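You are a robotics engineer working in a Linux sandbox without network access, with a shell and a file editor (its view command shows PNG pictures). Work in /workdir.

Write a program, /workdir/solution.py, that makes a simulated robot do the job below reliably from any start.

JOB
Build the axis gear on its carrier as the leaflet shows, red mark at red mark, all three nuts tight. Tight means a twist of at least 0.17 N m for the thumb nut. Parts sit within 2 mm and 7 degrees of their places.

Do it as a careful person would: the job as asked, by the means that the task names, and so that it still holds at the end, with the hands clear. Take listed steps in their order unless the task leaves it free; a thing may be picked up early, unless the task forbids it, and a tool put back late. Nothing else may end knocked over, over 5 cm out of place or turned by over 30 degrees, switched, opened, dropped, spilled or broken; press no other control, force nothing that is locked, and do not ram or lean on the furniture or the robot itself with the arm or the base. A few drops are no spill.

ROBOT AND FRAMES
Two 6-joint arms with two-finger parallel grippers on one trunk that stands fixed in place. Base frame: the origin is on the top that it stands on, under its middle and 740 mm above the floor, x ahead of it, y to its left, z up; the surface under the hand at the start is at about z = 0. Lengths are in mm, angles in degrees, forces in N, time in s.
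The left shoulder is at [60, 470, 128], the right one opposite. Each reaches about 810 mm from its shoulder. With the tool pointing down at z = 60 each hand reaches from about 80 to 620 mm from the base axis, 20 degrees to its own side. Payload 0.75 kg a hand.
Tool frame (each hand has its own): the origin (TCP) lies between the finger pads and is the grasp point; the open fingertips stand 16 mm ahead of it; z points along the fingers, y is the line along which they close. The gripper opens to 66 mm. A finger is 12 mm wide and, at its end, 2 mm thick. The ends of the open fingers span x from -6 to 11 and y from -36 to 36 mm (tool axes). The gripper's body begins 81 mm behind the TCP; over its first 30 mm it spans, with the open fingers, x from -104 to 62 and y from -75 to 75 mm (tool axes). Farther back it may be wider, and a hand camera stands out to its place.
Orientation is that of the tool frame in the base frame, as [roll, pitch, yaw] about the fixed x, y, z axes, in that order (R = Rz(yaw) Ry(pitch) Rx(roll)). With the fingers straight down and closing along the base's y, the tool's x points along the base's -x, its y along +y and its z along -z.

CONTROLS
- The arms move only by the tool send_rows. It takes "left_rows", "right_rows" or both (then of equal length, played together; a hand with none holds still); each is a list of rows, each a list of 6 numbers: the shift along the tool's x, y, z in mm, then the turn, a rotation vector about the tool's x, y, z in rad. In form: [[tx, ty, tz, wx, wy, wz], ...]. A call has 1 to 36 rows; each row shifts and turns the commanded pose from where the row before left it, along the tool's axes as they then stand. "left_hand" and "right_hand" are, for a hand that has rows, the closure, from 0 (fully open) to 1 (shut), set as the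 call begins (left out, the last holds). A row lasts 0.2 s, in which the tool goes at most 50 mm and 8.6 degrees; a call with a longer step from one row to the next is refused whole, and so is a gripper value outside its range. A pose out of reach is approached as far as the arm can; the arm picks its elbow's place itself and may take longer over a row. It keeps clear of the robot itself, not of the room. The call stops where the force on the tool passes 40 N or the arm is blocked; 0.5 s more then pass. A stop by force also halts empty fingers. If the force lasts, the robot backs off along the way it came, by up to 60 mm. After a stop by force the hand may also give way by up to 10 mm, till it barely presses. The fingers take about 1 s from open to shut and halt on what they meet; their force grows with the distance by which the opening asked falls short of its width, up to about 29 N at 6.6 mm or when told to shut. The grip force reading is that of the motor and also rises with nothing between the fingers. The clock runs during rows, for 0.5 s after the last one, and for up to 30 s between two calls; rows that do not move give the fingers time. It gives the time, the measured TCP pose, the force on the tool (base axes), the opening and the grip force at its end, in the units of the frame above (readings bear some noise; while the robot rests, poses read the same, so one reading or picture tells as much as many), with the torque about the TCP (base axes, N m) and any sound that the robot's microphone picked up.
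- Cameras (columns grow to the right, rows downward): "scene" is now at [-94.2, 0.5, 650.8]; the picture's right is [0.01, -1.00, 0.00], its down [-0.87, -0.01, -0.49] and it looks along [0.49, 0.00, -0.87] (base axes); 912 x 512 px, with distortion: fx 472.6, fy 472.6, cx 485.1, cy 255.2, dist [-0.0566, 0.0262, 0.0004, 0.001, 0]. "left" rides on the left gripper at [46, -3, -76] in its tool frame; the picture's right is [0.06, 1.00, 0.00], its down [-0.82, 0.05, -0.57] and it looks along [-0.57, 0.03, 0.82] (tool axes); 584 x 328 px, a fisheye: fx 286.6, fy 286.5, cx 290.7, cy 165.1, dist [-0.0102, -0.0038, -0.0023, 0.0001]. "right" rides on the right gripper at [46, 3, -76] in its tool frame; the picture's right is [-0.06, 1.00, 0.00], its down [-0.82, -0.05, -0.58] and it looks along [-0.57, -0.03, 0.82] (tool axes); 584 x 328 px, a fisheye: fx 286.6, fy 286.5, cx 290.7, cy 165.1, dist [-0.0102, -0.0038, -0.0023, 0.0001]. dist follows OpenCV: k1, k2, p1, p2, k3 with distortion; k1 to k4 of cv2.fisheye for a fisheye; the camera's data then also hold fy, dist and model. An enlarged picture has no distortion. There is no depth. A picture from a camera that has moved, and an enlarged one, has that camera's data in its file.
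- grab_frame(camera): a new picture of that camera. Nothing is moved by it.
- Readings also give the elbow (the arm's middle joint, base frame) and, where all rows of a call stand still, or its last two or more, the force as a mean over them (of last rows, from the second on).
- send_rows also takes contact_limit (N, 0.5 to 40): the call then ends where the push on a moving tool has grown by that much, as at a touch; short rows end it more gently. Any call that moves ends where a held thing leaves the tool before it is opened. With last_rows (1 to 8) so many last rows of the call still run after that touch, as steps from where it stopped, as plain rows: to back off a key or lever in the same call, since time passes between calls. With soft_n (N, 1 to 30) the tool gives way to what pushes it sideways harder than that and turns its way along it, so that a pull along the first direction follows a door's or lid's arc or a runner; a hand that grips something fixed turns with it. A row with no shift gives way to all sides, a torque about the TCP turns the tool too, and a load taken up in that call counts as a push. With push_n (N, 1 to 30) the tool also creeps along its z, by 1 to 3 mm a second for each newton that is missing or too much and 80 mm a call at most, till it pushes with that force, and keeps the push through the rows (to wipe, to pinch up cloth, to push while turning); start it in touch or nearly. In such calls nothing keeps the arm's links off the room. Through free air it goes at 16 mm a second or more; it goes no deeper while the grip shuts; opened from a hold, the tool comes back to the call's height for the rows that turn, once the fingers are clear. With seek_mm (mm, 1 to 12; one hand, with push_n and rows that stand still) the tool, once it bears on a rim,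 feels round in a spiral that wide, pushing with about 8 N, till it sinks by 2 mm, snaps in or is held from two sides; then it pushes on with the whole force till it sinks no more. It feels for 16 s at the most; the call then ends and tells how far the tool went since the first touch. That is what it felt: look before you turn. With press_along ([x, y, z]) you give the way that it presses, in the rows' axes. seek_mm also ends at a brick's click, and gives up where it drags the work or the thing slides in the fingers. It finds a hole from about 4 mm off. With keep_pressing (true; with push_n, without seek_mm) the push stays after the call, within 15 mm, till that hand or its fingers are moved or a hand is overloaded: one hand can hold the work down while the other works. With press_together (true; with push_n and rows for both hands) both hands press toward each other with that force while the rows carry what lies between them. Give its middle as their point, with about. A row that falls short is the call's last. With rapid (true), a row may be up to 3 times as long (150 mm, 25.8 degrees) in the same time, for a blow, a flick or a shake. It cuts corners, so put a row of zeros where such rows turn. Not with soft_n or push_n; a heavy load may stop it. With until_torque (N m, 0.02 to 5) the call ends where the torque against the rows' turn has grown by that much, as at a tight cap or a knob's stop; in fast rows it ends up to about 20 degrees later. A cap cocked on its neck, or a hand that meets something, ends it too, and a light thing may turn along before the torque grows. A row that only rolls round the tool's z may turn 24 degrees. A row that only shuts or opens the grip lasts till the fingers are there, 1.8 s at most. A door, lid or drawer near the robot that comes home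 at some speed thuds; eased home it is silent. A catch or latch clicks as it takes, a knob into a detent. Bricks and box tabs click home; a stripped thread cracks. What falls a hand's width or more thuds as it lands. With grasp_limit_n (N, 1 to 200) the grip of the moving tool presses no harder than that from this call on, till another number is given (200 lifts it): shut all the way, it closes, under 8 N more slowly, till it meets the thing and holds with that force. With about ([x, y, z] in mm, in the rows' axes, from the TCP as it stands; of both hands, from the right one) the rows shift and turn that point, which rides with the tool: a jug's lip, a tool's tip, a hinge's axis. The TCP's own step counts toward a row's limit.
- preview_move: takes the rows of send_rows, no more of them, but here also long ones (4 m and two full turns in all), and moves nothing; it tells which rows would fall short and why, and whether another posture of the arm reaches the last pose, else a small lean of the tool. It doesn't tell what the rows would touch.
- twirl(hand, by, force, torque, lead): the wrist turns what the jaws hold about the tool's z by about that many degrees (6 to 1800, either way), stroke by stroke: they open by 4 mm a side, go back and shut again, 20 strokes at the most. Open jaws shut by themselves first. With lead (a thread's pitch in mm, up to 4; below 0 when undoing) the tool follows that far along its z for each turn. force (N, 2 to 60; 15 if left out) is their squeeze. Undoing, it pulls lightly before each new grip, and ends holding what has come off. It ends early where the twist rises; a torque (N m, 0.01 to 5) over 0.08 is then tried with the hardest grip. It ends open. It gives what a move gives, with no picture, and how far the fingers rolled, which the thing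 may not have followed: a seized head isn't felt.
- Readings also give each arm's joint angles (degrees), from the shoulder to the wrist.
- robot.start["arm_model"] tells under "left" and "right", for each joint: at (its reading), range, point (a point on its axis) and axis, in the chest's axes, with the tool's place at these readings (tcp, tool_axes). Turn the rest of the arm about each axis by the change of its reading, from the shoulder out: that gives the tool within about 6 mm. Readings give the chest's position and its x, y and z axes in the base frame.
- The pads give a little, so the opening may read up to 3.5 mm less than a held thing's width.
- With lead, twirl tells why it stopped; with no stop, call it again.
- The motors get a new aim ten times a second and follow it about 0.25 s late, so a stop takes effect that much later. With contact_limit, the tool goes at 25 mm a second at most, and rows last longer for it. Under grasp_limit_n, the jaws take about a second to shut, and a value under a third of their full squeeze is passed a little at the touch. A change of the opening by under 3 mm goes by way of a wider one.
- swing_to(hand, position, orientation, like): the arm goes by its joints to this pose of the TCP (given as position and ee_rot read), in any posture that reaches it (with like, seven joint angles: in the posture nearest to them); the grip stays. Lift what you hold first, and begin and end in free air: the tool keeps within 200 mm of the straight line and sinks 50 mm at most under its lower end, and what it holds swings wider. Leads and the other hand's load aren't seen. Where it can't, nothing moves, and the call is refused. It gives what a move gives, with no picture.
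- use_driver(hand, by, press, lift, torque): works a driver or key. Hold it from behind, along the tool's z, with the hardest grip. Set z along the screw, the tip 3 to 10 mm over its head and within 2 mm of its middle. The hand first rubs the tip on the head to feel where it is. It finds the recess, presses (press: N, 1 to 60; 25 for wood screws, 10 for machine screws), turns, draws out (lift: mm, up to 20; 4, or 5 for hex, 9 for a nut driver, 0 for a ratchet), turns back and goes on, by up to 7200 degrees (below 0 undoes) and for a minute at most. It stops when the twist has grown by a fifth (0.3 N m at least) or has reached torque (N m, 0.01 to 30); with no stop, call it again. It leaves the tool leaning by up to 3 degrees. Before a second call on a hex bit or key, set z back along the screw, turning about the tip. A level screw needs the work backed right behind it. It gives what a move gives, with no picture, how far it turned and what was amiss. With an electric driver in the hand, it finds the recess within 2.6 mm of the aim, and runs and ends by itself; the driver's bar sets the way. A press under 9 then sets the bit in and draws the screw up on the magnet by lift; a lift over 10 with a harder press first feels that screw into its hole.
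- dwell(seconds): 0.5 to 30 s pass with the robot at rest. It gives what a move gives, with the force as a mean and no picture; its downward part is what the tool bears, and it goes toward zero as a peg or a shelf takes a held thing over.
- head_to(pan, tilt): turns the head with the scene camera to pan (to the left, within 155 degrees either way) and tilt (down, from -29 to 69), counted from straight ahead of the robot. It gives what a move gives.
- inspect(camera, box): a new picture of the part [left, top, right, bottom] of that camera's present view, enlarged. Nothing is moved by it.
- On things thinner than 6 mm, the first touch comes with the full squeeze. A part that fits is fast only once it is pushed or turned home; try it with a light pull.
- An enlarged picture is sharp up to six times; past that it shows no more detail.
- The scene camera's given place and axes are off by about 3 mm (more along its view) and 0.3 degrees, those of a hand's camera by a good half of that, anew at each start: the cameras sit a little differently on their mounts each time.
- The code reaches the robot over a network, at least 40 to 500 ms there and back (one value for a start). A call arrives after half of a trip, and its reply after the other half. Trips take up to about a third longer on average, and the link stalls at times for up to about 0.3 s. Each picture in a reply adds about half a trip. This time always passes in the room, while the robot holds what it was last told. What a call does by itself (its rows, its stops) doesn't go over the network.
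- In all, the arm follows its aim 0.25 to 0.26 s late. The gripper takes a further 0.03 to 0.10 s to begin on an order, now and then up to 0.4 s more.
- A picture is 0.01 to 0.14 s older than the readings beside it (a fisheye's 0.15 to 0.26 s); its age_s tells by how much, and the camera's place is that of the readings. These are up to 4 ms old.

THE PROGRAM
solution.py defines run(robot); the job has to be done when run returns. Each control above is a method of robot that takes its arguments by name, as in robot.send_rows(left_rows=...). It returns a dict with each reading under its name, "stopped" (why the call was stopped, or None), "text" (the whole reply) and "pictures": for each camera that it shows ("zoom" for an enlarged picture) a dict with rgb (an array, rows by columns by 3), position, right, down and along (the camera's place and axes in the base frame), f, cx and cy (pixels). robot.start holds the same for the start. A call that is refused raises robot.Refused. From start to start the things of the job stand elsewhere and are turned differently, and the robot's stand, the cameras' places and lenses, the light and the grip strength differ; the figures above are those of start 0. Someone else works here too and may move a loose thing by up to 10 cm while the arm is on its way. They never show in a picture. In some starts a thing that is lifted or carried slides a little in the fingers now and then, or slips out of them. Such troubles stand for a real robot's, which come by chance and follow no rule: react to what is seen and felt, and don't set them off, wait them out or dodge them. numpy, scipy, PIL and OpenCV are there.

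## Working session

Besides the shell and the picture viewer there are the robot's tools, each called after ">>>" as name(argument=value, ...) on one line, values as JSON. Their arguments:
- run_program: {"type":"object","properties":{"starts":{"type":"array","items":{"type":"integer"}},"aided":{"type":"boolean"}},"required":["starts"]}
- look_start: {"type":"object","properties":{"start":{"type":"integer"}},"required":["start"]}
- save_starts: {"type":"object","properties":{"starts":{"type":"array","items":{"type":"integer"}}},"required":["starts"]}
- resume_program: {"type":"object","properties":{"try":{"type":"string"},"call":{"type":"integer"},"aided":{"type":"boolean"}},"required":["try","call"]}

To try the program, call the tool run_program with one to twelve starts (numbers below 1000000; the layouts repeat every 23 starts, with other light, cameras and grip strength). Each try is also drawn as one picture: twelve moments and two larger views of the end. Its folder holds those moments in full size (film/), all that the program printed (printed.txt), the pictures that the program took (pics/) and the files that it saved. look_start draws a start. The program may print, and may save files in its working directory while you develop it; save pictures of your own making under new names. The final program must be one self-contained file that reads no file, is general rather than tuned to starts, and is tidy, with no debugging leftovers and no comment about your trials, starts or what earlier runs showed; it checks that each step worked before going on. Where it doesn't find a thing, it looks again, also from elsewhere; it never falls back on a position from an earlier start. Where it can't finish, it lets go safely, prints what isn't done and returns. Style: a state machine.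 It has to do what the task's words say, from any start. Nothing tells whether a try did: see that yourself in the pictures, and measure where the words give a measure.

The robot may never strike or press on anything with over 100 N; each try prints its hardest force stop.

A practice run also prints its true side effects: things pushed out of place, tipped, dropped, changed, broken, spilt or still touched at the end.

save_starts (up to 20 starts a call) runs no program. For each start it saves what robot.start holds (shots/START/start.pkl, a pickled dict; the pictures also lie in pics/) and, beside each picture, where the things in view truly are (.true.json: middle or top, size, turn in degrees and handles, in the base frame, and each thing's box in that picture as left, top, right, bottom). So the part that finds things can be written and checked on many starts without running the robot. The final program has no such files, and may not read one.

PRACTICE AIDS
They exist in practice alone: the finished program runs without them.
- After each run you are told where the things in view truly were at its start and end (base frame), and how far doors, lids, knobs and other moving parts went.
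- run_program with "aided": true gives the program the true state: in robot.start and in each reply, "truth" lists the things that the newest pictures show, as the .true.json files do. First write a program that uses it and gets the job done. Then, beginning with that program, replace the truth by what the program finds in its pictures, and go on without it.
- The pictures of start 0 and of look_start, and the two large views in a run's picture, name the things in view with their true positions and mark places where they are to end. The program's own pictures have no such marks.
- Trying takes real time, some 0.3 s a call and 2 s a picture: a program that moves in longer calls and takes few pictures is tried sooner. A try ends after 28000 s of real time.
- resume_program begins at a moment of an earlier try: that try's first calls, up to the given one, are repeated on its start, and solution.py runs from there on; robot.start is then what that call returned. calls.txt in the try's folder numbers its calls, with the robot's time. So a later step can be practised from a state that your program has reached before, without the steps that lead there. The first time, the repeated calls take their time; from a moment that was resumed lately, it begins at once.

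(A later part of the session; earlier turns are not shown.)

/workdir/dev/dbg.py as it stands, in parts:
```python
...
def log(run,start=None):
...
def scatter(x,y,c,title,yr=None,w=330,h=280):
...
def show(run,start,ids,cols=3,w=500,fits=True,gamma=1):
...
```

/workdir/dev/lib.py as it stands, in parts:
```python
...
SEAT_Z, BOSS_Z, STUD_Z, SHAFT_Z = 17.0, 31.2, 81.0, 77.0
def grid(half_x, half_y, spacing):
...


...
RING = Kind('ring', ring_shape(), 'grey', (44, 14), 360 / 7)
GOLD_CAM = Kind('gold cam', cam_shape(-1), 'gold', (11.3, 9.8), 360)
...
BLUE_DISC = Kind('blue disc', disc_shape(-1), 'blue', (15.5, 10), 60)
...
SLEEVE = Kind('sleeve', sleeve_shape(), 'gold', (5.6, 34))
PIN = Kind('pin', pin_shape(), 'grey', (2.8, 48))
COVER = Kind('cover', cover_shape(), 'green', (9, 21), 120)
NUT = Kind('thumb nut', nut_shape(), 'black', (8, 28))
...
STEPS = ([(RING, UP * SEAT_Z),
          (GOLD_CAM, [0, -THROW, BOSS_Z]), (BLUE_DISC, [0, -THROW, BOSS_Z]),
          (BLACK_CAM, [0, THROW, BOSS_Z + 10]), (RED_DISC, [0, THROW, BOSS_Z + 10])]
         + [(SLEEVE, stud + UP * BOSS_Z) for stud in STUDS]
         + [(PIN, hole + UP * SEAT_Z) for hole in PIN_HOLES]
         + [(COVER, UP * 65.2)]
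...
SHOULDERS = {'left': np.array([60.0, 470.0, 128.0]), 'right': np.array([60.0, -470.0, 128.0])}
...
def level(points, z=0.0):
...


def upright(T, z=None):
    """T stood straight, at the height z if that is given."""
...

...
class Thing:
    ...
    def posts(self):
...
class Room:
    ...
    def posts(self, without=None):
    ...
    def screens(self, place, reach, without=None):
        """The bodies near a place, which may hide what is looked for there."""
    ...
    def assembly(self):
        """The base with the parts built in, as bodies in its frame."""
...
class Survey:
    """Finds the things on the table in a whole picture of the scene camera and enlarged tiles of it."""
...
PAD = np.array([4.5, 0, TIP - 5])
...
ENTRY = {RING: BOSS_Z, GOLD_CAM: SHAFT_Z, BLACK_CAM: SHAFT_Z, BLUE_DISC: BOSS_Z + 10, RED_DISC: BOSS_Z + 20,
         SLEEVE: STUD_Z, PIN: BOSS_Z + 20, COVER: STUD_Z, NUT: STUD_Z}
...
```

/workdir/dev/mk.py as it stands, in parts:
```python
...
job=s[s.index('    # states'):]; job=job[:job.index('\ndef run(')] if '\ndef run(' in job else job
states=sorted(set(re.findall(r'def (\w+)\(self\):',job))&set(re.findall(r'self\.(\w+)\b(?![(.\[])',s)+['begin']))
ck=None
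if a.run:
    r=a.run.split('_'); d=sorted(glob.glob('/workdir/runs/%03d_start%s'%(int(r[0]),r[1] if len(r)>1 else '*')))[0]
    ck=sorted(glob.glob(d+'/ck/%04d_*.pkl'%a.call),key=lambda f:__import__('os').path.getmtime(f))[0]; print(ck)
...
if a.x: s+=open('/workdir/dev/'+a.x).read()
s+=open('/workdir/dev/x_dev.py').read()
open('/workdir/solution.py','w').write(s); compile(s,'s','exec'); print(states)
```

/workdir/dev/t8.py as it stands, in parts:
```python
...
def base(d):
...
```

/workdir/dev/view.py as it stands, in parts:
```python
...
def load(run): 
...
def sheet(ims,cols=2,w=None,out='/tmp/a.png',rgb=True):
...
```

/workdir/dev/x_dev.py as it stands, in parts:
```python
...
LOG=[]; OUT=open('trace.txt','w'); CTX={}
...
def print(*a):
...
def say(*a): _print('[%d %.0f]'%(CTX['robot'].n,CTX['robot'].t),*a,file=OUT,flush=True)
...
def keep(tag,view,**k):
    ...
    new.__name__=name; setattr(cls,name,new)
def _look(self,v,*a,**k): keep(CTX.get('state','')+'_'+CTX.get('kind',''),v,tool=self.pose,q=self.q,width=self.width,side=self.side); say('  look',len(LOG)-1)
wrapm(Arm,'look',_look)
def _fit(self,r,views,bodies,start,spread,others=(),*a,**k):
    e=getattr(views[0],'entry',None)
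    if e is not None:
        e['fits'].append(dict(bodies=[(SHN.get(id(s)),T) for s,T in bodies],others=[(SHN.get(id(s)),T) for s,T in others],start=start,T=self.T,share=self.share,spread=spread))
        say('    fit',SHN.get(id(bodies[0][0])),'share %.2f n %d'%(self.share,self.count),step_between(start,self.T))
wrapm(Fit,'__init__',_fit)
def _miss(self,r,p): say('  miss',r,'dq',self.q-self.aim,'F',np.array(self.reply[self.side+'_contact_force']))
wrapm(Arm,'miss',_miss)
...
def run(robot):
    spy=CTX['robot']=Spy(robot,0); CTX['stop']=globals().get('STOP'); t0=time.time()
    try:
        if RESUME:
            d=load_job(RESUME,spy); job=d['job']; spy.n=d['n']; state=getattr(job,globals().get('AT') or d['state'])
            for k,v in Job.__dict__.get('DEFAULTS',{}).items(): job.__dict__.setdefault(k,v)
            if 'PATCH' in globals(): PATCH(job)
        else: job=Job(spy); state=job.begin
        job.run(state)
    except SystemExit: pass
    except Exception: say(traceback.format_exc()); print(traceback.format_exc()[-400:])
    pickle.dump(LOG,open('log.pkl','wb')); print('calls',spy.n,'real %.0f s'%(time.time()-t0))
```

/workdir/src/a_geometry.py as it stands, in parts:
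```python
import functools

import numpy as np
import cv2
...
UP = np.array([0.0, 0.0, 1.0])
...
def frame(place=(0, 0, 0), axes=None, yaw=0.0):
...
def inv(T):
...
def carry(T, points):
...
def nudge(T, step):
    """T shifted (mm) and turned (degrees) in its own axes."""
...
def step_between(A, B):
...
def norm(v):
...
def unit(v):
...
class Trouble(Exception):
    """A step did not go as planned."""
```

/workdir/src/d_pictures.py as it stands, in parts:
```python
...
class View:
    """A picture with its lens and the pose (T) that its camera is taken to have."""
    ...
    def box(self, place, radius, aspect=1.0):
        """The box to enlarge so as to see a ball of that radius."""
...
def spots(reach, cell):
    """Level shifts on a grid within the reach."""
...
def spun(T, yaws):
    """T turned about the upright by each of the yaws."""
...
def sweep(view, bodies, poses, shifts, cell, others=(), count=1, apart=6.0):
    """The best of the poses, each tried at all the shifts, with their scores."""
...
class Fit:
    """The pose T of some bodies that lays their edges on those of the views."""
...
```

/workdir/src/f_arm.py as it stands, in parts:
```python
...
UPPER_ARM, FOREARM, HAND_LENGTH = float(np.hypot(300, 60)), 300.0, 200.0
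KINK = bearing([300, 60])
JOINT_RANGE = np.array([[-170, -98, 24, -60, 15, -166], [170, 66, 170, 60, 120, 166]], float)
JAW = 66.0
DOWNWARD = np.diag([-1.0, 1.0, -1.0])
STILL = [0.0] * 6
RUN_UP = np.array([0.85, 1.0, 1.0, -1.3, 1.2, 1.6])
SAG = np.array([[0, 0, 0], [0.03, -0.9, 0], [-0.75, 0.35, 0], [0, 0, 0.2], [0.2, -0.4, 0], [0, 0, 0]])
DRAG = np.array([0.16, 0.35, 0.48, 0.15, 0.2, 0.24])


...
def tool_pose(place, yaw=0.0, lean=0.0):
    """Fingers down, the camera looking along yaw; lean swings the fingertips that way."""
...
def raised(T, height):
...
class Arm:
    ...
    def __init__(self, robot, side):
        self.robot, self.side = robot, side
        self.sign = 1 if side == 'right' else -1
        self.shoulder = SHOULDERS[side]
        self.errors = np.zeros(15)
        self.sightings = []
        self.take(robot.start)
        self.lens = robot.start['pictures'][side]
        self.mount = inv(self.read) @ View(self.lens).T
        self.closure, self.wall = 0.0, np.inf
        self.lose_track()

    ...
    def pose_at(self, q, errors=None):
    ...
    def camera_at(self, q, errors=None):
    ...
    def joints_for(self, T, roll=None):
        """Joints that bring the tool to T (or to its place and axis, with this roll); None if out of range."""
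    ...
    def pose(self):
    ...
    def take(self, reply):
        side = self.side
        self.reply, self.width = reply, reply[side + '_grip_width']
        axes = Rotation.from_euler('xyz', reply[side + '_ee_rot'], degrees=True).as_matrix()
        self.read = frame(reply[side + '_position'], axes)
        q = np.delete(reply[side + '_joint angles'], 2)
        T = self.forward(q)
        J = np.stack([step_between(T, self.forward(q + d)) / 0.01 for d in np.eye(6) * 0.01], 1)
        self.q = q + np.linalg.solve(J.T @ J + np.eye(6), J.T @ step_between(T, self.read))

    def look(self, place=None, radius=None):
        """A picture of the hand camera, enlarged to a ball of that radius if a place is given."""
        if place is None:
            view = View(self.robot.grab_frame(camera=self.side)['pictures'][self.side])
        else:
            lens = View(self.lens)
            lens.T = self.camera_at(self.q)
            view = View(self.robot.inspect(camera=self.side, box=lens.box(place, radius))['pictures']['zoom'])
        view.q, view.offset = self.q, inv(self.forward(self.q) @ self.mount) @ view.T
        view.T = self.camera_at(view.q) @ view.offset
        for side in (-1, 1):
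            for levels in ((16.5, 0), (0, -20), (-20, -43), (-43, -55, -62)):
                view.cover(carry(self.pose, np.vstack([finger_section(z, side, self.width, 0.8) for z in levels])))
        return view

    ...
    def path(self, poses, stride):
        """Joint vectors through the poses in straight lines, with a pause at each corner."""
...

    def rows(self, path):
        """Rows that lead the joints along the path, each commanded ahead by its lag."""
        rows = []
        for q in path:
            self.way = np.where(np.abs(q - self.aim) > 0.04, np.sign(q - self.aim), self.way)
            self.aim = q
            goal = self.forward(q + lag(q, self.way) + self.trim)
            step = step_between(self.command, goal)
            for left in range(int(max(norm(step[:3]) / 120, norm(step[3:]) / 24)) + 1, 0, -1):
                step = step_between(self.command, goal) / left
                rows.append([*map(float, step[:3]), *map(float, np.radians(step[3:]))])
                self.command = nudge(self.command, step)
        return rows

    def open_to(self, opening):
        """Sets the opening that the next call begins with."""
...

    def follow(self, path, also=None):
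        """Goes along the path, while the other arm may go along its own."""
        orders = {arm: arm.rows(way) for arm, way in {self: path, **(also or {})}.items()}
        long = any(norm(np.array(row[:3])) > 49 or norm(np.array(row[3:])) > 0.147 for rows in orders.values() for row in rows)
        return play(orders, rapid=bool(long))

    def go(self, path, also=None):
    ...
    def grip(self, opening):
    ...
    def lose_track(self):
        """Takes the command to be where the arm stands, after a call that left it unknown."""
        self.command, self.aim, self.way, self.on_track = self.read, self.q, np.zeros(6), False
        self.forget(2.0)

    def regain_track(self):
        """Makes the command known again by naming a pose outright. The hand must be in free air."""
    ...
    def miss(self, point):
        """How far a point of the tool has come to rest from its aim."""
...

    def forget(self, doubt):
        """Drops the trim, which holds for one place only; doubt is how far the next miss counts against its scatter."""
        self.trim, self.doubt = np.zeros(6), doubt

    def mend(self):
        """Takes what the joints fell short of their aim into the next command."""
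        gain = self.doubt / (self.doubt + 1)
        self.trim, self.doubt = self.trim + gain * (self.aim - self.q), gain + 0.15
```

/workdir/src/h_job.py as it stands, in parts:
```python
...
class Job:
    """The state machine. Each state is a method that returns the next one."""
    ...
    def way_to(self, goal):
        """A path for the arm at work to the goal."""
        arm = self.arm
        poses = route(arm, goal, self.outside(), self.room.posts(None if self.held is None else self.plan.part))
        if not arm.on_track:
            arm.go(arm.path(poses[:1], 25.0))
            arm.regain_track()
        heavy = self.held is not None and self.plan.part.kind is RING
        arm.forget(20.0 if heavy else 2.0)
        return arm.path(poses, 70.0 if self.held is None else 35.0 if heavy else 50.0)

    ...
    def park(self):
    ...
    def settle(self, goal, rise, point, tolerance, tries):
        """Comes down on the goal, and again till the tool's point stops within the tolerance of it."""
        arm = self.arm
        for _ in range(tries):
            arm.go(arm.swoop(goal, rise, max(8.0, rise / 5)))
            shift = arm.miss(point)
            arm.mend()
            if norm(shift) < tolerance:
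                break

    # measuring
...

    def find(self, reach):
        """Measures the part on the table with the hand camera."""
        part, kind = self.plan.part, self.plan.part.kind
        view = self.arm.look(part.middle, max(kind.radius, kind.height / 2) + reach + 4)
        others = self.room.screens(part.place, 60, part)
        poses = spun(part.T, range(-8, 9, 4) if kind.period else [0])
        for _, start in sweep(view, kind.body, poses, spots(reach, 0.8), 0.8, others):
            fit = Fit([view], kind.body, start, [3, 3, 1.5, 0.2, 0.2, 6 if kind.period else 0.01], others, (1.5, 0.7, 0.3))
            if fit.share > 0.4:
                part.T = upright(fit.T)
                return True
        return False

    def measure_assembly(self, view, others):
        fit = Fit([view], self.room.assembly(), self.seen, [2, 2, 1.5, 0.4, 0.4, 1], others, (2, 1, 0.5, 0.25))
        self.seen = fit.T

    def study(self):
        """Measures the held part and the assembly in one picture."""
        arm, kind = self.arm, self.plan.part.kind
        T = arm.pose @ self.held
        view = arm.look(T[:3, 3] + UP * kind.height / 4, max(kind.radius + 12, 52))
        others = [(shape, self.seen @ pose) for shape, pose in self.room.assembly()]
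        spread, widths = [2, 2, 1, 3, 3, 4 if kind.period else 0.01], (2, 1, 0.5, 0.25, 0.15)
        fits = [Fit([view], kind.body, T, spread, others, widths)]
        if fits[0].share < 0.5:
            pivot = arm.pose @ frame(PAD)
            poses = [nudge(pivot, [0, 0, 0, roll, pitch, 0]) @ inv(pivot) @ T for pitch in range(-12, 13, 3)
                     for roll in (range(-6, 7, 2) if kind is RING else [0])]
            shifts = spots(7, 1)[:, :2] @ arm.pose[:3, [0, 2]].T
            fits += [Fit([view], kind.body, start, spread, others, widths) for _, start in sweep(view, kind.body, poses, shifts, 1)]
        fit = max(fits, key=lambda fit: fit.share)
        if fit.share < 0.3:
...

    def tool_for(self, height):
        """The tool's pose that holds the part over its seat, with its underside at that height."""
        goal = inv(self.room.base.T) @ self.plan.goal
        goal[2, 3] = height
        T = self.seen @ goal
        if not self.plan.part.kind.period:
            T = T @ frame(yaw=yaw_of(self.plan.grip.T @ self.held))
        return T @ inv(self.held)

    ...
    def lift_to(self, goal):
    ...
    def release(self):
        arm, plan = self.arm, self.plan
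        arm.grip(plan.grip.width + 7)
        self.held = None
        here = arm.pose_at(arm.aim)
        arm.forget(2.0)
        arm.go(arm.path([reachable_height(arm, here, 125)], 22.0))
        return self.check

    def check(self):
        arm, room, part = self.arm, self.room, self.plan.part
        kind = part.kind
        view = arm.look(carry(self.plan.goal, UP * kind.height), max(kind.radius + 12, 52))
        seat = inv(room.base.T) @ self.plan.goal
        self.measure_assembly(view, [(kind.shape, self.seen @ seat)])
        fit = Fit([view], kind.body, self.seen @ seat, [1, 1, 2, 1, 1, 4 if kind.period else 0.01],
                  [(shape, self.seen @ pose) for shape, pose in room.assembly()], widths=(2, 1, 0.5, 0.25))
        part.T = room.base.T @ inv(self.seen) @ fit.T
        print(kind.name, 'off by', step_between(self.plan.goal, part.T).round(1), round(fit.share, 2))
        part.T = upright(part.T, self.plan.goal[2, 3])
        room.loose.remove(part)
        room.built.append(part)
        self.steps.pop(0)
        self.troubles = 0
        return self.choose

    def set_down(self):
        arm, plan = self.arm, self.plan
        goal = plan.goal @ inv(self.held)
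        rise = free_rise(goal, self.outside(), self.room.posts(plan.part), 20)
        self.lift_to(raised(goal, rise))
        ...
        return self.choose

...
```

```bash
cd /workdir/runs; for s in 0 3 6; do echo "--- $s"; grep -E "approach|trouble|TEXT|grip 0|off by" 014_start$s/trace.txt | cut -c1-110 | awk '{printf "%s | ", $0} /off by|trouble/{print ""}' | sed 's/PRINT//g; s/== approach//g; s/  */ /g' | cut -c1-230; done
```

```text
--- 0
[37 45] ring left lean 0 cost 2.1 [345.95 161.29 0. ] | [42 55] grip 0 -> 5.7 29.0 | [53 74] ring off by [ 0.1 -0.1 0.7 0.4 0.2 -0.3] 0.64 | 
[53 74] gold cam right lean 0 cost 16.0 relay [405.05 -0.92 0. ] | [59 88] grip 0 -> 24.9 29.1 | [63 96] gold cam right lean 10 cost 3.0 [ 120. -213.53 0. ] | [67 102] grip 0 -> 24.9 28.7 | [76 116] gold cam off by [ 0. -0. 1.7 -0
[76 116] blue disc left lean 10 cost 6.7 [117.44 259.43 0. ] | [80 122] grip 0 -> 31.1 28.4 | [90 140] blue disc off by [ 0.2 0. 0.7 -0.2 -0.3 0.2] 0.63 | 
[90 140] black cam left lean 20 cost 10.3 [466.77 217.59 0. ] | [95 149] grip 0 -> 24.7 29.0 | [111 180] black cam off by [ 0.1 0.7 1. -0.6 0.3 -0.5] 0.69 | 
[111 180] red disc left lean 0 cost 6.6 [447.26 347.17 0. ] | [116 190] grip 0 -> 30.8 29.0 | [126 206] red disc off by [ 0.9 -0.2 0.9 -0.1 -0.2 -1.6] 0.7 | 
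[126 206] sleeve right lean 0 cost 1.8 [ 375.19 -176.75 0. ] | [130 213] grip 0 -> 12.5 28.5 | [140 229] sleeve off by [ 0.2 0.5 0.7 0. -0.2 0. ] 0.57 | 
[140 229] sleeve right lean 0 cost 1.8 [109.76 70.72 0. ] | [144 236] grip 0 -> 12.7 28.5 | [154 252] sleeve off by [-0.1 0.2 0.6 0.3 0.1 0. ] 0.7 | 
[154 252] sleeve right lean -10 cost 2.2 [ 156.99 -359.23 0. ] | [158 259] grip 0 -> 12.9 29.0 | [169 278] sleeve off by [ 0.2 0. -0.5 0. 0.1 0. ] 0.39 | 
[169 278] pin right lean 0 cost 1.6 [412.96 -40.83 0. ] | [174 287] grip 0 -> 10.6 28.7 | [183 299] pin off by [-0.7 1.6 1.3 -0.6 0.1 0. ] 0.7 | 
[183 299] pin right lean 20 cost 5.3 [432.31 51.83 0. ] | [187 305] grip 0 -> 10.5 28.4 | [198 323] pin off by [-0.5 -0.1 -0.2 -0.6 -0.6 -0. ] 0.7 | 
[198 323] pin right lean 10 cost 2.7 [239.49 90.46 0. ] | [203 332] grip 0 -> 10.7 28.9 | [213 347] pin off by [-0.3 -0.1 0.4 0.3 -0.7 -0. ] 0.66 | 
[213 347] pin left lean 0 cost 2.3 [187.41 -43.97 0. ] | [217 354] grip 0 -> 10.4 28.1 | [227 371] pin off by [-0.7 0. 1.2 0.1 -0.4 -0. ] 0.75 | 
[227 371] pin left lean 10 cost 2.3 [180.66 -85.88 0. ] | [231 378] grip 0 -> 10.7 29.2 | [241 393] pin off by [-0. -0.8 0.4 0.5 -0.2 -0. ] 0.79 | 
[241 393] pin right lean 0 cost 1.7 [ 89.69 -282.25 0. ] | [246 403] grip 0 -> 10.9 29.2 | [256 418] pin off by [-0.1 0.2 -0.5 -0. -0.5 -0. ] 0.63 | 
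[256 418] pin right lean 0 cost 1.4 [ 409.74 -422.06 0. ] | [261 428] grip 0 -> 10.5 28.6 | [271 444] pin off by [-0.5 0.3 0.7 0.3 -0.5 -0. ] 0.59 | 
[271 444] cover right lean 0 cost 1.7 [ 442.27 -178.4 0. ] | [277 455] grip 0 -> 20.9 28.5 | [288 473] cover off by [-0.2 0.2 0.5 -0.4 0.3 0.2] 0.48 | 
[288 473] thumb nut right lean 0 cost 1.7 [ 386.81 -293.43 0. ] | [293 482] grip 0 -> 20.9 29.1 | [300 521] TEXT twirl the arm has no room for the strokes | fingers rolled: 153.0 / strokes: 5 / stopped: the | [301 598] TEXT twirl 
[304 626] trouble: no free way leads there | 
[305 627] trouble: no free way leads there | 
[306 628] trouble: no free way leads there | 
--- 3
[37 48] ring left lean 0 cost 2.1 [140.01 140.97 0. ] | [39 52] trouble: the ring is not where it was | 
[54 56] ring left lean 0 cost 2.1 [140.02 140.96 0. ] | [60 86] grip 0 -> 5.7 30.3 | [70 104] ring off by [-0.2 -0.2 0.6 0.3 0. 0.4] 0.58 | 
[70 104] gold cam left lean 0 cost 2.7 [451.06 234.15 0. ] | [74 111] grip 0 -> 25.0 30.4 | [84 128] gold cam off by [-0.1 0.2 1.2 -0.7 0.2 0.5] 0.68 | 
[84 128] blue disc left lean 0 cost 5.8 [286.44 382.83 0. ] | [90 140] grip 0 -> 33.5 29.9 | [90 140] trouble: the grip missed the blue disc | 
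[91 141] TEXT send_rows stopped in row 1 (left hand): the force on the tool passed its limit at 47 N (the re | [107 144] blue disc left lean 0 cost 5.8 [287.74 383.94 0. ] | [109 162] trouble: the blue disc is not where it was | 
[124 165] blue disc left lean 0 cost 5.8 [228.11 375.57 0. ] | [129 189] grip 0 -> 30.8 30.0 | [139 208] blue disc off by [-0.4 0.8 -0.3 -0.2 0.1 -1.9] 0.57 | 
[139 208] black cam left lean -20 cost 8.6 relay [600.04 223.01 0. ] | [144 217] grip 0 -> 24.9 29.7 | [148 226] black cam left lean 10 cost 2.7 [213.75 310.59 0. ] | [152 232] grip 0 -> 24.7 29.8 | [162 248] black cam off by [-0.
[162 248] red disc left lean 0 cost 5.7 [457.83 377.25 0. ] | [167 257] grip 0 -> 31.1 30.1 | [177 274] red disc off by [ 0.1 -0.2 0.3 0.1 -0. 0.3] 0.71 | 
[177 274] sleeve left lean 10 cost 2.6 [437.14 23.69 0. ] | [182 283] grip 0 -> 12.9 30.1 | [193 302] sleeve off by [-0.4 0.3 0.4 0.1 -0.2 -0. ] 0.69 | 
[193 302] sleeve right lean 10 cost 3.0 [ 395.1 -267.89 0. ] | [197 308] grip 0 -> 13.0 30.0 | [208 327] sleeve off by [-0.2 0.2 1. 0.3 0.1 0. ] 0.61 | 
[208 327] sleeve right lean 0 cost 1.8 [ 499.56 -307.22 0. ] | [212 334] grip 0 -> 12.3 29.7 | [223 354] sleeve off by [-0.3 0.6 1.4 0. 0.5 0. ] 0.57 | 
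[223 354] pin right lean 0 cost 1.6 [ 398.41 -112.89 0. ] | [227 359] grip 0 -> 10.8 29.6 | [238 377] pin off by [-0.4 -0.3 2. -0.1 0.1 -0. ] 0.56 | 
[238 377] pin right lean 10 cost 2.6 [ 472.34 -108.91 0. ] | [242 383] grip 0 -> 10.6 29.2 | [251 396] pin off by [-0.5 0.1 1.3 -0.1 -0.5 -0. ] 0.7 | 
[251 396] pin left lean 0 cost 2.4 [463.62 171.65 0. ] | [256 405] grip 0 -> 10.5 30.3 | [267 424] pin off by [-0.2 -0.4 0.5 0. -0.2 -0. ] 0.72 | 
[267 424] pin left lean 0 cost 1.7 [169.06 -72.64 0. ] | [272 434] grip 0 -> 10.5 29.9 | [283 453] pin off by [ 0.3 -0.1 0.2 0.2 -0.5 0. ] 0.72 | 
[283 453] pin left lean 10 cost 2.2 [ 79.04 -101. 0. ] | [288 463] grip 0 -> 10.5 30.4 | [298 479] pin off by [ 0.2 -0.1 0.2 -0.5 0.1 -0. ] 0.38 | 
[298 479] pin right lean 10 cost 2.6 [ 385.79 -208.19 0. ] | [302 486] grip 0 -> 10.4 30.1 | [311 499] pin off by [ 0.1 0.2 -0.1 0.1 -0.5 -0. ] 0.67 | 
[311 499] pin right lean 0 cost 1.6 [ 445.55 -238.96 0. ] | [315 505] grip 0 -> 10.6 30.0 | [324 519] pin off by [-0.3 -0.2 1.3 -0. -0. -0. ] 0.57 | 
[324 519] cover left lean 0 cost 1.7 [190.24 -9.19 0. ] | [326 523] trouble: the cover is not where it was | 
[341 527] cover left lean 0 cost 1.7 [190.21 -9.22 0. ] | [343 538] trouble: the cover is not where it was | 
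[358 542] cover left lean 0 cost 1.7 [190.21 -9.21 0. ] | [363 558] grip 0 -> 20.6 29.3 | [373 574] cover off by [-0.2 -0.3 0.8 0.3 0.4 -0.1] 0.58 | 
[373 574] thumb nut right lean 0 cost 5.1 [ 175.39 -335.7 0. ] | [377 580] grip 0 -> 20.7 29.6 | [383 592] trouble: a pose is out of reach | 
--- 6
[35 45] ring right lean 0 cost 1.6 [163.24 64.03 0. ] | [39 52] grip 0 -> 5.8 31.9 | [49 69] ring off by [-0.2 -0.1 0.5 -0.5 -0.2 -4.9] 0.49 | 
[49 69] gold cam right lean -20 cost 9.1 [390.96 58.71 0. ] | [55 82] grip 0 -> 24.9 32.2 | [65 98] gold cam off by [ 0.3 -0.1 1.4 0.1 0.2 0. ] 0.66 | 
[65 98] blue disc left lean 10 cost 9.6 [163.46 283.58 0. ] | [69 106] TEXT send_rows stopped in row 10 (left hand): the force on the tool passed its limit at 47 N (the r | [69 106] trouble: the left arm was stopped: stopped in ro
[86 111] blue disc left lean 10 cost 9.6 [165.81 281.81 0. ] | [89 132] TEXT send_rows stopped in row 8 (left hand): the force on the tool passed its limit at 41 N (the re | [89 132] trouble: the left arm was stopped: stopped in r
[106 137] blue disc left lean 10 cost 9.6 [169.39 272.94 0. ] | [109 158] TEXT send_rows stopped in row 8 (left hand): the force on the tool passed its limit at 40 N (the r | [109 158] trouble: the left arm was stopped: stopped in
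[126 162] blue disc left lean 10 cost 9.5 [173.28 265.19 0. ] | [128 179] trouble: the blue disc is not where it was | 
```

```bash
cd /workdir/runs; awk '/^\[283 /,/^\[298 479\] PRINT/' 014_start3/trace.txt | cut -c1-170; echo; awk '/^\[373 574\] == approach/,0' 014_start3/trace.txt | cut -c1-170; echo; grep -E "fit (ring|gold cam|black cam|blue disc|red disc|sleeve|pin|cover|thumb nut)" 014_start*/trace.txt | wc -l; awk '/^\[139 208\] == approach/,/^\[144 217\] == set/' 014_start3/trace.txt | cut -c1-170
```

```text
[283 453]   look 61
[283 453]     fit base share 0.45 n 1068 [-0.07  0.29  2.16  0.1  -0.05 -0.08]
[283 453]     fit pin share 0.72 n 200 [ 0.3  -0.07  0.17  0.16 -0.54  0.  ]
[283 453] PRINT pin off by [ 0.3 -0.1  0.2  0.2 -0.5  0. ] 0.72
[283 453] == choose pin
[283 453] == approach pin left lean 10 cost 2.2  [  79.04 -101.      0.  ]
[285 456]   look 62
[285 456]     fit pin share 0.58 n 219 [-0.24 -0.15 -1.14  0.03 -0.18  0.  ]
[285 456] == grasp pin
[286 458]   miss [3.02 0.86 0.72] dq [-0.3  -0.1   0.02 -0.    0.23  0.01] F [0.5 0.7 1.4]
[287 461]   miss [ 0.63 -0.62  1.15] dq [-0.13 -0.3   0.36  0.16 -0.53 -0.02] F [ 1.3 -2.2  2.9]
[288 463]   grip 0 -> 10.5 30.4
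[288 463] == bring pin
[290 466]   look 63
[290 466]     fit pin share 0.21 n 137 [ 0.41  0.33 -0.28  2.64 -0.77 -0.  ]
[290 466]     fit pin share 0.45 n 155 [ 1.13 -0.65  0.08  1.4   1.02  0.  ]
[290 466]     fit base share 0.47 n 1012 [ 0.33  1.35 -0.41  0.16  0.07  0.56]
[290 466] == insert pin
[291 469]   miss [2.18 1.68 1.38] dq [-0.2  -0.13 -0.06 -0.26  0.19 -0.02] F [ 0.1 -0.5  2.3]
[292 472]   miss [ 0.34  0.41 -0.25] dq [-0.2   0.01  0.04  0.25 -0.01 -0.38] F [ 2.4 -1.6  1.7]
[293 472]   look 64
[293 472]     fit pin share 0.46 n 136 [ 2.17  0.75  0.31  0.4  -2.02  0.  ]
[293 472]     fit pin share 0.44 n 162 [ 0.08  1.14  0.06  0.94 -0.07  0.  ]
[293 472]     fit base share 0.42 n 913 [ 0.46 -1.33 -0.6  -0.03 -0.45 -0.  ]
[294 475]   miss [ 0.87 -0.44  0.25] dq [-0.08 -0.06  0.04  0.03 -0.21 -0.1 ] F [ 2.  -1.   1.7]
[294 475] == lower pin
[295 477]   miss [0.02 0.05 3.13] dq [ 0.01 -0.42  0.06 -0.03  0.09  0.06] F [ 1.5 -1.1  7.7]
[295 477] == release pin
[296 478]   grip 18.9 -> 18.7 0.0
[297 479] == check pin
[298 479]   look 65
[298 479]     fit base share 0.39 n 1165 [ 0.15 -0.06  1.7   0.42 -0.02 -0.13]
[298 479]     fit pin share 0.38 n 203 [ 0.22 -0.11  0.25 -0.46  0.08 -0.  ]
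[298 479] PRINT pin off by [ 0.2 -0.1  0.2 -0.5  0.1 -0. ] 0.38

[373 574] == approach thumb nut right lean 0 cost 5.1  [ 175.39 -335.7     0.  ]
[375 577]   look 80
[375 577]     fit thumb nut share 0.75 n 169 [ 0.24 -0.2  -0.22 -0.02  0.01  0.  ]
[375 577] == grasp thumb nut
[376 579]   miss [ 0.9  -0.14  1.56] dq [-0.09 -0.08 -0.32 -0.18  0.54 -0.26] F [ 1.1 -0.5  1.7]
[377 580]   grip 0 -> 20.7 29.6
[377 580] == bring thumb nut
[379 584]   look 81
[379 584]     fit thumb nut share 0.57 n 114 [ 1.03 -0.37  0.74  0.81 -0.24  0.  ]
[379 584]     fit base share 0.34 n 1377 [ 1.35  1.02  0.8   0.04  0.27 -0.  ]
[379 584] == insert thumb nut
[380 586]   miss [-0.47  0.06 -7.18] dq [ 0.15  1.11 -0.71 -0.26  0.41 -0.17] F [ 4.7  7.4 -0.7]
[381 589]   miss [-0.62  0.05 -5.2 ] dq [ 0.03  0.42  0.21  0.06 -0.19 -0.15] F [ 7.3 14.3  0.6]
[382 592]   miss [-0.19  0.29 -2.61] dq [ 0.01  0.6  -0.64  0.05  0.37 -0.12] F [ 7.9 13.5  1.4]
[383 592]   look 82
[383 592]     fit thumb nut share 0.51 n 114 [-0.48 -0.37 -0.73 -0.21 -1.04  0.  ]
[383 592]     fit base share 0.30 n 1156 [-0.33 -1.16 -1.24 -0.15  0.01 -0.04]
[383 592] PRINT trouble: a pose is out of reach
[383 592] == recover thumb nut
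[383 592] PRINT calls 383 real 2071 s

180
[139 208] == approach black cam left lean -20 cost 8.6 relay [600.04 223.01   0.  ]
[141 211]   look 25
[141 211]     fit black cam share 0.80 n 159 [ 0.29  0.09 -3.14 -0.    0.01 -4.68]
[141 211] == grasp black cam
[142 214]   miss [0.93 1.79 0.36] dq [-0.15 -0.09  0.08 -0.14 -0.13 -0.24] F [2.6 1.3 5.5]
[143 216]   miss [0.81 1.67 0.26] dq [-0.22 -0.05  0.08  0.17 -0.07 -0.21] F [1.7 1.6 5.9]
[144 217]   grip 0 -> 24.9 29.7
[144 217] == set_down black cam
```

```bash
cd /workdir/runs; ls 014_start0/film; python - <<'E'
import cv2
im=cv2.imread('/workdir/runs/014_start0/film.png'); print(im.shape)
E
```

```text
00_0s.png
01_40s.png
02_64s.png
03_92s.png
04_121s.png
05_153s.png
06_194s.png
07_240s.png
08_299s.png
09_374s.png
10_464s.png
11_628s.png
(1000, 1280, 3)
```

```bash
cd /workdir/dev; python -c "
from dbg import *
show(14,3,[63,64,65,59,60,82],3,480)
"
```

```text
(no output)
```

View /tmp/a.png

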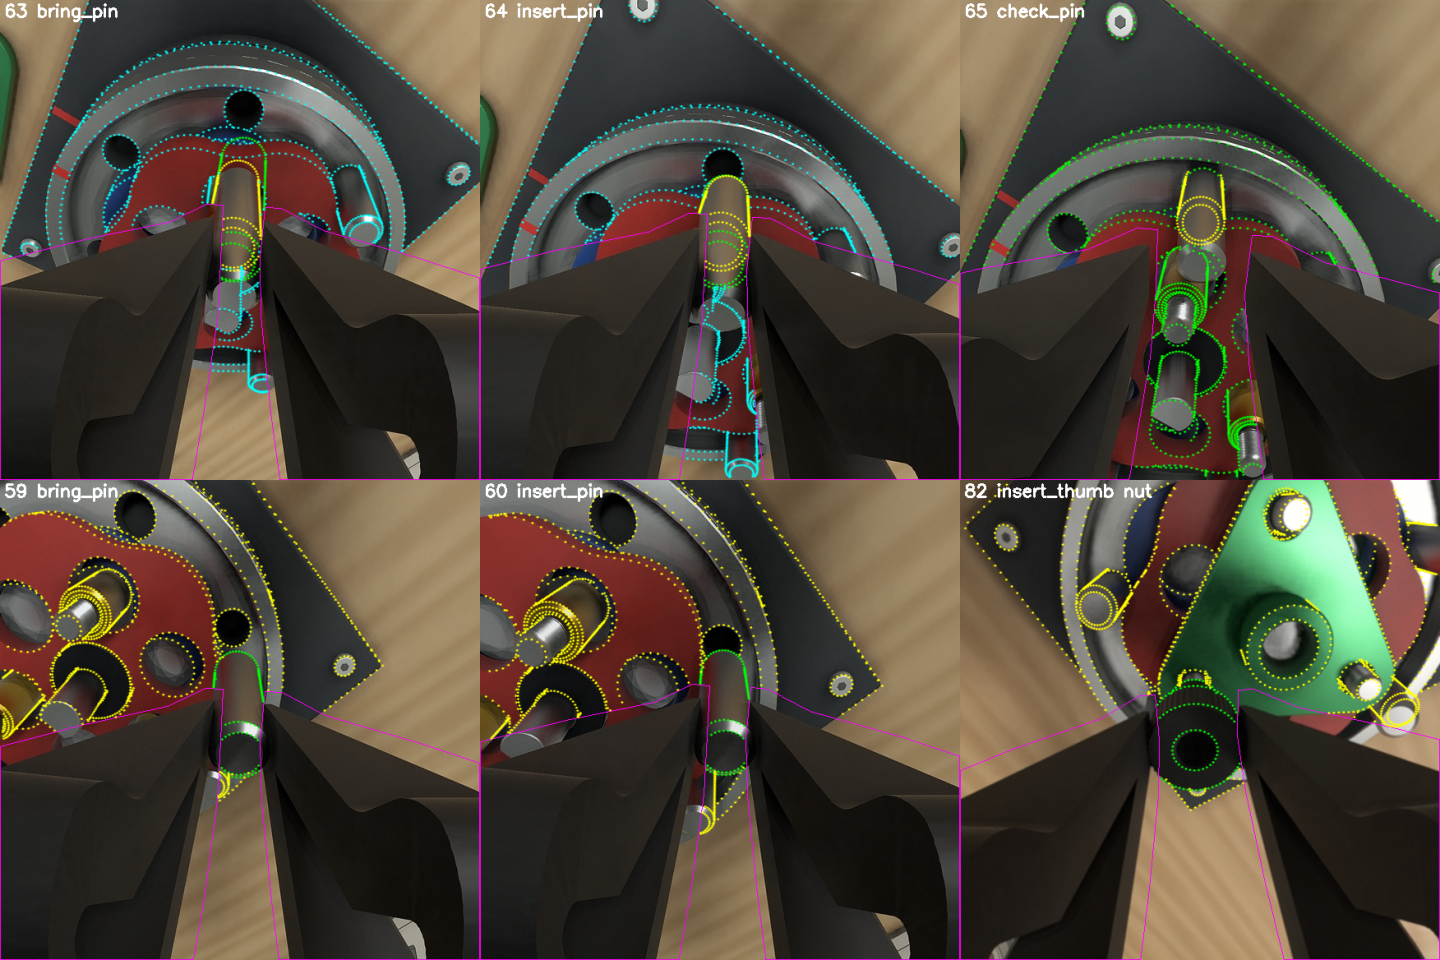

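```bash
cd /workdir/dev; cat > t18.py <<'E'
from dbg import *
import re,sys
run=int(sys.argv[1]); rows=[]
for d in sorted(glob.glob(f'/workdir/runs/{run:03d}_start*')):
    s=int(d.split('start')[1]); L=log(run,s); last=None; first=False; st=''
    for line in open(d+'/trace.txt'):
        m=re.search(r'look (\d+)',line)
        if m: last=L[int(m.group(1))]
        m=re.search(r'== (\w+) (.*)',line)
        if m: st,kind=m.group(1),m.group(2).strip(); first=st in('grasp','insert')
        if 'miss' in line and 'dq' in line and first:
            first=False
            v=[np.array(x.split(),float) for x in re.findall(r'\[([^\]]*)\]',line)[1:]]
            if v[2][2]>7 or 'ring' in kind and st=='insert': continue
            rows.append((s,last['side'],st,kind,last['q'],v[1],v[0]))
ims=[]
for side in('left','right'):
    R=[r for r in rows if r[1]==side]; q=np.array([r[4] for r in R]); dq=np.array([r[5] for r in R])
    reach=UPPER_ARM*np.sin(np.radians(q[:,1]+KINK))+FOREARM*np.sin(np.radians(q[:,1]+q[:,2]))
    cols=[(255,0,0),(0,150,0),(0,0,255),(200,0,200),(0,170,170),(150,150,0)]; ss=sorted({r[0] for r in rows})
    print(side,len(R),dq.mean(0),dq.std(0))
    for j in (0,1,2,4): ims.append(scatter(reach,dq[:,j],[cols[ss.index(r[0])%6] for r in R],f'{side} dq{j+1}',(-1,1)))
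sheet(ims,4,330)
E
python t18.py 14
```

```text
left 30 [-0.2  -0.   -0.06 -0.04  0.01 -0.15] [0.1  0.19 0.27 0.16 0.24 0.21]
right 40 [-0.04 -0.06  0.21 -0.04 -0.12 -0.07] [0.17 0.35 0.51 0.16 0.33 0.3 ]
```

View /tmp/a.png

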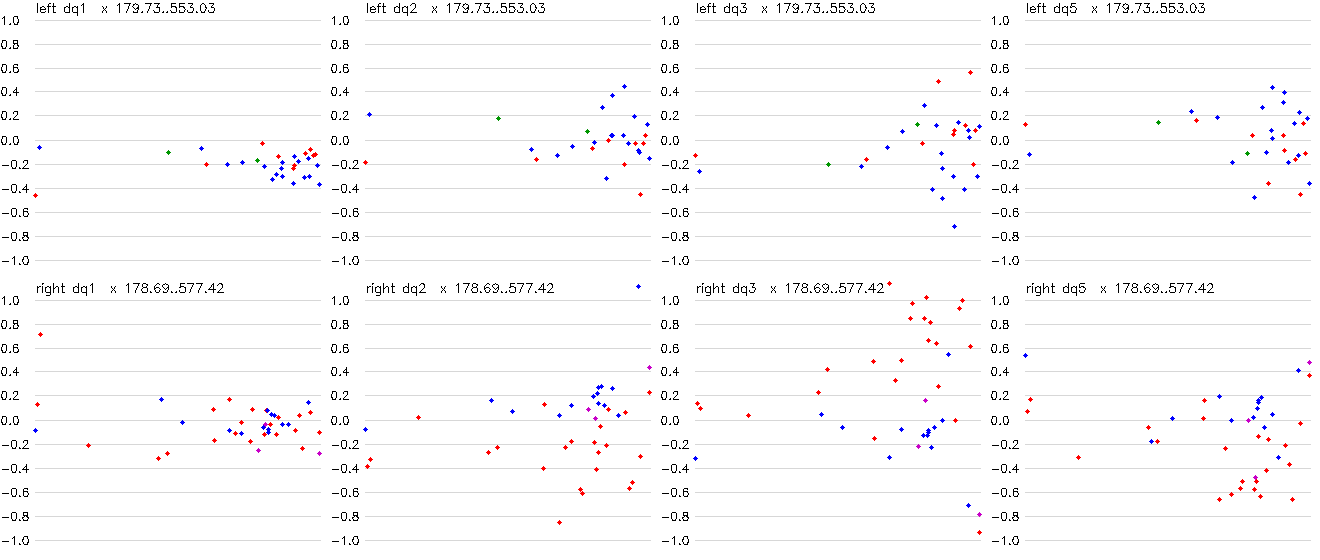

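```bash
cd /workdir
python - <<'E'
import re
def sub(f,a,b):
    s=open(f).read(); assert s.count(a)==1,(f,a,s.count(a)); open(f,'w').write(s.replace(a,b))
sub('src/a_geometry.py','import functools\n','import functools\nimport time\n')
f='src/f_arm.py'
sub(f,'''        if place is None:
            view = View(self.robot.grab_frame(camera=self.side)['pictures'][self.side])
        else:
            lens = View(self.lens)
            lens.T = self.camera_at(self.q)
            view = View(self.robot.inspect(camera=self.side, box=lens.box(place, radius))['pictures']['zoom'])
''','''        lens = View(self.lens)
        lens.T = self.camera_at(self.q)
        time.sleep(PICTURE_AGE)
        view = View(self.robot.inspect(camera=self.side, box=lens.box(place, radius))['pictures']['zoom'])
''')
sub(f,'''def look(self, place=None, radius=None):
        """A picture of the hand camera, enlarged to a ball of that radius if a place is given."""''','''def look(self, place, radius):
        """A picture of the resting hand's camera, enlarged to a ball of that radius."""''')
sub(f,'JAW = 66.0\n','JAW = 66.0\nPICTURE_AGE = 0.4\n')
sub(f,'''        self.closure, self.wall = 0.0, np.inf
''','''        self.closure, self.wall, self.habit = 0.0, np.inf, np.zeros(6)
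''')
sub(f,'''        self.forget(2.0)

    def regain''','''        self.forget()

    def regain''')
sub(f,'''    def forget(self, doubt):
        """Drops the trim, which holds for one place only; doubt is how far the next miss counts against its scatter."""
        self.trim, self.doubt = np.zeros(6), doubt

    def mend(self):
        """Takes what the joints fell short of their aim into the next command."""
        gain = self.doubt / (self.doubt + 1)
        self.trim, self.doubt = self.trim + gain * (self.aim - self.q), gain + 0.15
''','''    def forget(self, doubt=DOUBT):
        """Drops the trim, which holds for one place only; doubt is how far the next miss counts against its scatter."""
        self.trim, self.doubt = self.habit, doubt

    def mend(self):
        """Takes what the joints fell short of their aim into the next command, and a share of it into all later ones."""
        short, gain = self.aim - self.q, self.doubt / (self.doubt + 1)
        if self.doubt == DOUBT:
            self.habit = self.habit + 0.3 * np.clip(short, -1, 1)
        self.trim, self.doubt = self.trim + gain * short, gain + 0.15
''')
sub(f,"DRAG = np.array([0.16, 0.35, 0.48, 0.15, 0.2, 0.24])\n","DRAG = np.array([0.22, 0.35, 0.48, 0.15, 0.2, 0.3])\nDOUBT = 1.5\n")
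sub(f,'''    def follow(self, path, also=None):''','''    def follow(self, path, also=None, **options):''')
sub(f,'''rapid=bool(long))''','''rapid=bool(long), **options)''')
sub(f,'''        self.reply, self.width = reply, reply[side + '_grip_width']
''','''        self.reply, self.width, self.push = reply, reply[side + '_grip_width'], reply[side + '_contact_force'][2]
''')
sub(f,'''    def rows(self, path):''','''    def stroke(self, roll, sink, stride):
        """A path on which the hand rolls to that angle, clockwise from above, and sinks by so much on the way."""
        goal = self.joints_for(raised(self.pose_at(self.aim), -sink), self.sign * roll)
        if goal is None:
            raise Trouble('a pose is out of reach')
        return list(np.linspace(self.aim, goal, int(abs(goal[5] - self.aim[5]) / stride) + 2)[1:])

    def rows(self, path):''')
f='src/h_job.py'
sub(f,"arm.forget(20.0 if heavy else 2.0)","arm.forget(20.0 if heavy else DOUBT)")
sub(f,"        arm.forget(2.0)\n","        arm.forget()\n")
sub(f,'''            shift = arm.miss(point)
            arm.mend()
''','''            shift = arm.miss(point)
            if shift[2] > 2 and arm.push > 12:
                break
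            arm.mend()
''')
s=open(f).read()
a=s.index('    def find(self'); b=s.index('    def tool_for')
s=s[:a]+'''    def find(self, reach):
        """Measures the loose part with the hand camera."""
        part, kind = self.plan.part, self.plan.part.kind
        view = self.arm.look(part.middle, max(kind.radius, kind.height / 2) + reach + 4)
        others = self.room.screens(part.place, 60, part)
        shifts = np.vstack([spots(reach, 0.8) + UP * z for z in (-3, 0, 3)])
        fit = best_fit(view, kind, spun(part.T, range(-8, 9, 4) if kind.period else [0]), shifts, [3, 3, 2, 0.2, 0.2, 6], others)
        if fit.share > 0.4:
            part.T = upright(fit.T)
        return fit.share > 0.4

    def assembly_bodies(self):
        return [(shape, self.seen @ pose) for shape, pose in self.room.assembly()]

    def measure_assembly(self, view, others):
        self.seen = Fit([view], self.room.assembly(), self.seen, [2, 2, 1.5, 0.4, 0.4, 1], others, (2, 1, 0.5, 0.25)).T

    def study(self):
        """Measures the held part, which may have slid between the pads, and the assembly in one picture."""
        arm, kind = self.arm, self.plan.part.kind
        T = arm.pose @ self.held
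        view = arm.look(T[:3, 3] + UP * kind.height / 4, max(kind.radius + 12, 52))
        pivot = arm.pose @ frame(PAD)
        poses = [nudge(pivot, [0, 0, 0, roll, pitch, 0]) @ inv(pivot) @ T for pitch in sorted(range(-15, 16, 3), key=abs)
                 for roll in ((0, -2, 2, -4, 4) if kind is RING else [0])]
        fit = best_fit(view, kind, poses, spots(12, 1)[:, :2] @ arm.pose[:3, [0, 2]].T, [2, 2, 2, 3, 3, 4], self.assembly_bodies())
        if fit.share < 0.3:
            raise Trouble(f'the {kind.name} is not seen in the hand')
        self.held = inv(arm.pose) @ fit.T
        self.measure_assembly(view, [(kind.shape, fit.T)])

'''+s[b:]
a=s.index('    def check(self'); b=s.index('    def set_down')
s=s[:a]+'''    def check(self):
        arm, room, part = self.arm, self.room, self.plan.part
        kind = part.kind
        view = arm.look(carry(self.plan.goal, UP * kind.height), max(kind.radius + 12, 52))
        seat = inv(room.base.T) @ self.plan.goal
        self.measure_assembly(view, [(kind.shape, self.seen @ seat)])
        shifts = np.vstack([spots(3, 1) + UP * z for z in range(int(ENTRY[kind] - seat[2, 3]) + 3)])
        fit = best_fit(view, kind, [self.seen @ seat], shifts, [1, 1, 2, 1, 1, 4], self.assembly_bodies())
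        part.T = room.base.T @ inv(self.seen) @ fit.T
        print(kind.name, 'off by', step_between(self.plan.goal, part.T).round(1), round(fit.share, 2))
        part.T = upright(part.T, self.plan.goal[2, 3])
        room.loose.remove(part)
        room.built.append(part)
        self.steps.pop(0)
        self.troubles = 0
        return self.choose

'''+s[b:]
open(f,'w').write(s)
open('src/d_pictures.py','a').write('''

def best_fit(view, kind, poses, shifts, spread, others):
    """The best fit of a part, begun from the first of the poses and from those that a sweep finds."""
    spread = np.array(spread) * [1, 1, 1, 1, 1, bool(kind.period)]
    starts = poses[:1] + [T for _, T in sweep(view, kind.body, poses, shifts, 1, others, count=3, apart=3)]
    return max((Fit([view], kind.body, T, spread, others, (1.5, 0.7, 0.3, 0.2)) for T in starts), key=lambda fit: fit.share)
''')
E
cat > dev/x_exp1.py <<'E'
import os
START=int(os.getcwd().split('start')[-1])
def tq(arm): return np.array(arm.reply[arm.side+'_torque'])
def rep(arm,tag): say('   ',tag,'pos',arm.pose[:3,3],'aim',arm.pose_at(arm.aim)[:3,3],'q6 %.1f/%.1f'%(arm.q[5],arm.aim[5]),'w',arm.width,'F',np.array(arm.reply[arm.side+'_contact_force']),'Tq',tq(arm))
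def tighten(self):
    arm=self.arm; n=len([t for t in self.room.built if t.kind is NUT])
    arm.go(arm.path([self.tool_for(STUD_Z-7)],3.0)); rep(arm,'pushed')
    for k in range(13):
        arm.open_to(0); z0=arm.pose[2,3]
        ok=arm.follow([arm.aim]*(3*(k>0))+arm.stroke(155,1.25*(155-arm.sign*arm.aim[5])/360,23.0),until_torque=0.25); rep(arm,'turn')
        if not ok: break
        arm.open_to(28); arm.go([arm.aim]*2+arm.stroke(-155,0,23.0)); rep(arm,'back')
    if not ok and n==0:
        arm.take(self.robot.dwell(seconds=0.5)); rep(arm,'dwell')
        if arm.sign*arm.q[5]>80:
            arm.open_to(28); arm.go([arm.aim]*2+arm.stroke(0,0,23.0)); rep(arm,'back'); arm.grip(0)
        for j in range(8 if START==0 else 2):
            arm.follow(arm.stroke(arm.sign*arm.aim[5]+(3 if j<4 else 12),0,3.0)); rep(arm,'more')
    return self.release
def pictures(job,tag):
    job.park(); r=job.robot
    whole=View(r.grab_frame(camera='scene')['pictures']['scene']); keep(tag+'_whole',whole)
    for place in Survey.TILES: keep(tag+'_tile',View(r.inspect(camera='scene',box=whole.box(place,0.17*norm(place-whole.T[:3,3]),1.78))['pictures']['zoom']))
def drop(self):
    arm,part=self.arm,self.plan.part; posts=self.room.posts(part)
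    places=level(grid(130,330,20)+[270,0]); free=np.array([(norm(posts[:,:2]-p[:2])-posts[:,2]).min() for p in places])
    places=places[(free>40)&(norm(places-arm.shoulder)<480)&(norm(places-part.place)>80)]
    p=places[np.random.RandomState(len(self.steps)).randint(len(places))]; T=arm.pose.copy(); T[:3,3]=p+UP*(T[2,3]+70)
    T=arm.pose_at(arm.joints_for(tool_pose(T[:3,3]),arm.q[5])); self.lift_to(T)
    arm.open_to(45); d=unit(np.cross(UP,p-arm.shoulder))
    arm.follow(arm.path([frame(d*60)@T],20.0)); say('dropped',part.kind.name,p); self.held=None
    self.room.loose.remove(part); self.room.strangers=np.vstack([self.room.strangers,[*p[:2],30,25]]); self.steps.pop(0)
    if len(self.steps)%4==0: pictures(self,'after')
    return self.choose
def PATCH0(job):
    if START in (0,4):
        Job.tighten=tighten; job.steps=[s for s in STEPS if s[0] in (SLEEVE,COVER,NUT)][:6]
    else:
        Job.bring=Job.set_down=drop; job.steps=[(k,UP*50) for k in (PIN,SLEEVE,NUT,PIN,GOLD_CAM,NUT,COVER,SLEEVE,NUT,PIN,BLUE_DISC,RING)]
        Job.seat_of=lambda s,k,p:s.room.base.T@frame(p+[-52,0,0] if k in(PIN,SLEEVE,NUT) else p); old=Job.calibrate
        def calibrate(self): pictures(self,'before'); return old(self)
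        Job.calibrate=calibrate
    sv=Survey.find_parts; Survey.find_parts=lambda s,w:sv(s,[k for k,_ in STEPS])
E
python - <<'E'
f='/workdir/dev/x_dev.py'; s=open(f).read()
s=s.replace("else: job=Job(spy); state=job.begin","else:\n            job=Job(spy); state=job.begin\n            if 'PATCH0' in globals(): PATCH0(job)")
s=s.replace("say('  look',len(LOG)-1)","say('  look',len(LOG)-1,'moved %.2f'%norm(v.offset[:3,3]))")
s=s.replace("        say('    fit',SHN","        if not CTX.get('mute'): say('    fit',SHN")
s+='''
_bf=best_fit
def best_fit(view,kind,poses,*a):
    CTX['mute']=1; f=_bf(view,kind,poses,*a); CTX['mute']=0; e=getattr(view,'entry',None)
    if e is not None:
        F=e['fits'][-4:]; n=[x for x in F if x['bodies'][0][0]==kind.name and x['T'] is not f.T]; e['fits']=[x for x in e['fits'] if not any(x is y for y in n)]; e['fits'][-1]['start']=poses[0]
        say('    best',kind.name,'share %.2f n %d'%(f.share,f.count),step_between(poses[0],f.T),'rivals',' '.join('%.2f@%.0f'%(x['share'],norm(x['T'][:3,3]-f.T[:3,3])) for x in n if norm(x['T'][:3,3]-f.T[:3,3])>.7))
    return f
'''
open(f,'w').write(s)
E
cd dev; python - <<'E'
import pickle,lib
from dbg import *
import glob
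for k in range(12):
    try:
        import io
        r=pickle.load(open(f'room{k}.pkl','rb')); print(k,r.base.place.round(0),[round(norm((r.base.place-s)[:2])) for s in SHOULDERS.values()])
    except Exception as e: print(k,e)
E
python mk.py --x x_exp1.py
```

```text
0 'tuple' object has no attribute 'base'
1 'tuple' object has no attribute 'base'
2 'tuple' object has no attribute 'base'
3 'tuple' object has no attribute 'base'
4 'tuple' object has no attribute 'base'
5 'tuple' object has no attribute 'base'
6 'tuple' object has no attribute 'base'
7 'tuple' object has no attribute 'base'
8 'tuple' object has no attribute 'base'
9 'tuple' object has no attribute 'base'
10 'tuple' object has no attribute 'base'
11 'tuple' object has no attribute 'base'
['approach', 'begin', 'bring', 'calibrate', 'check', 'choose', 'finish', 'grasp', 'insert', 'lower', 'recover', 'release', 'set_down', 'survey', 'tighten']
```

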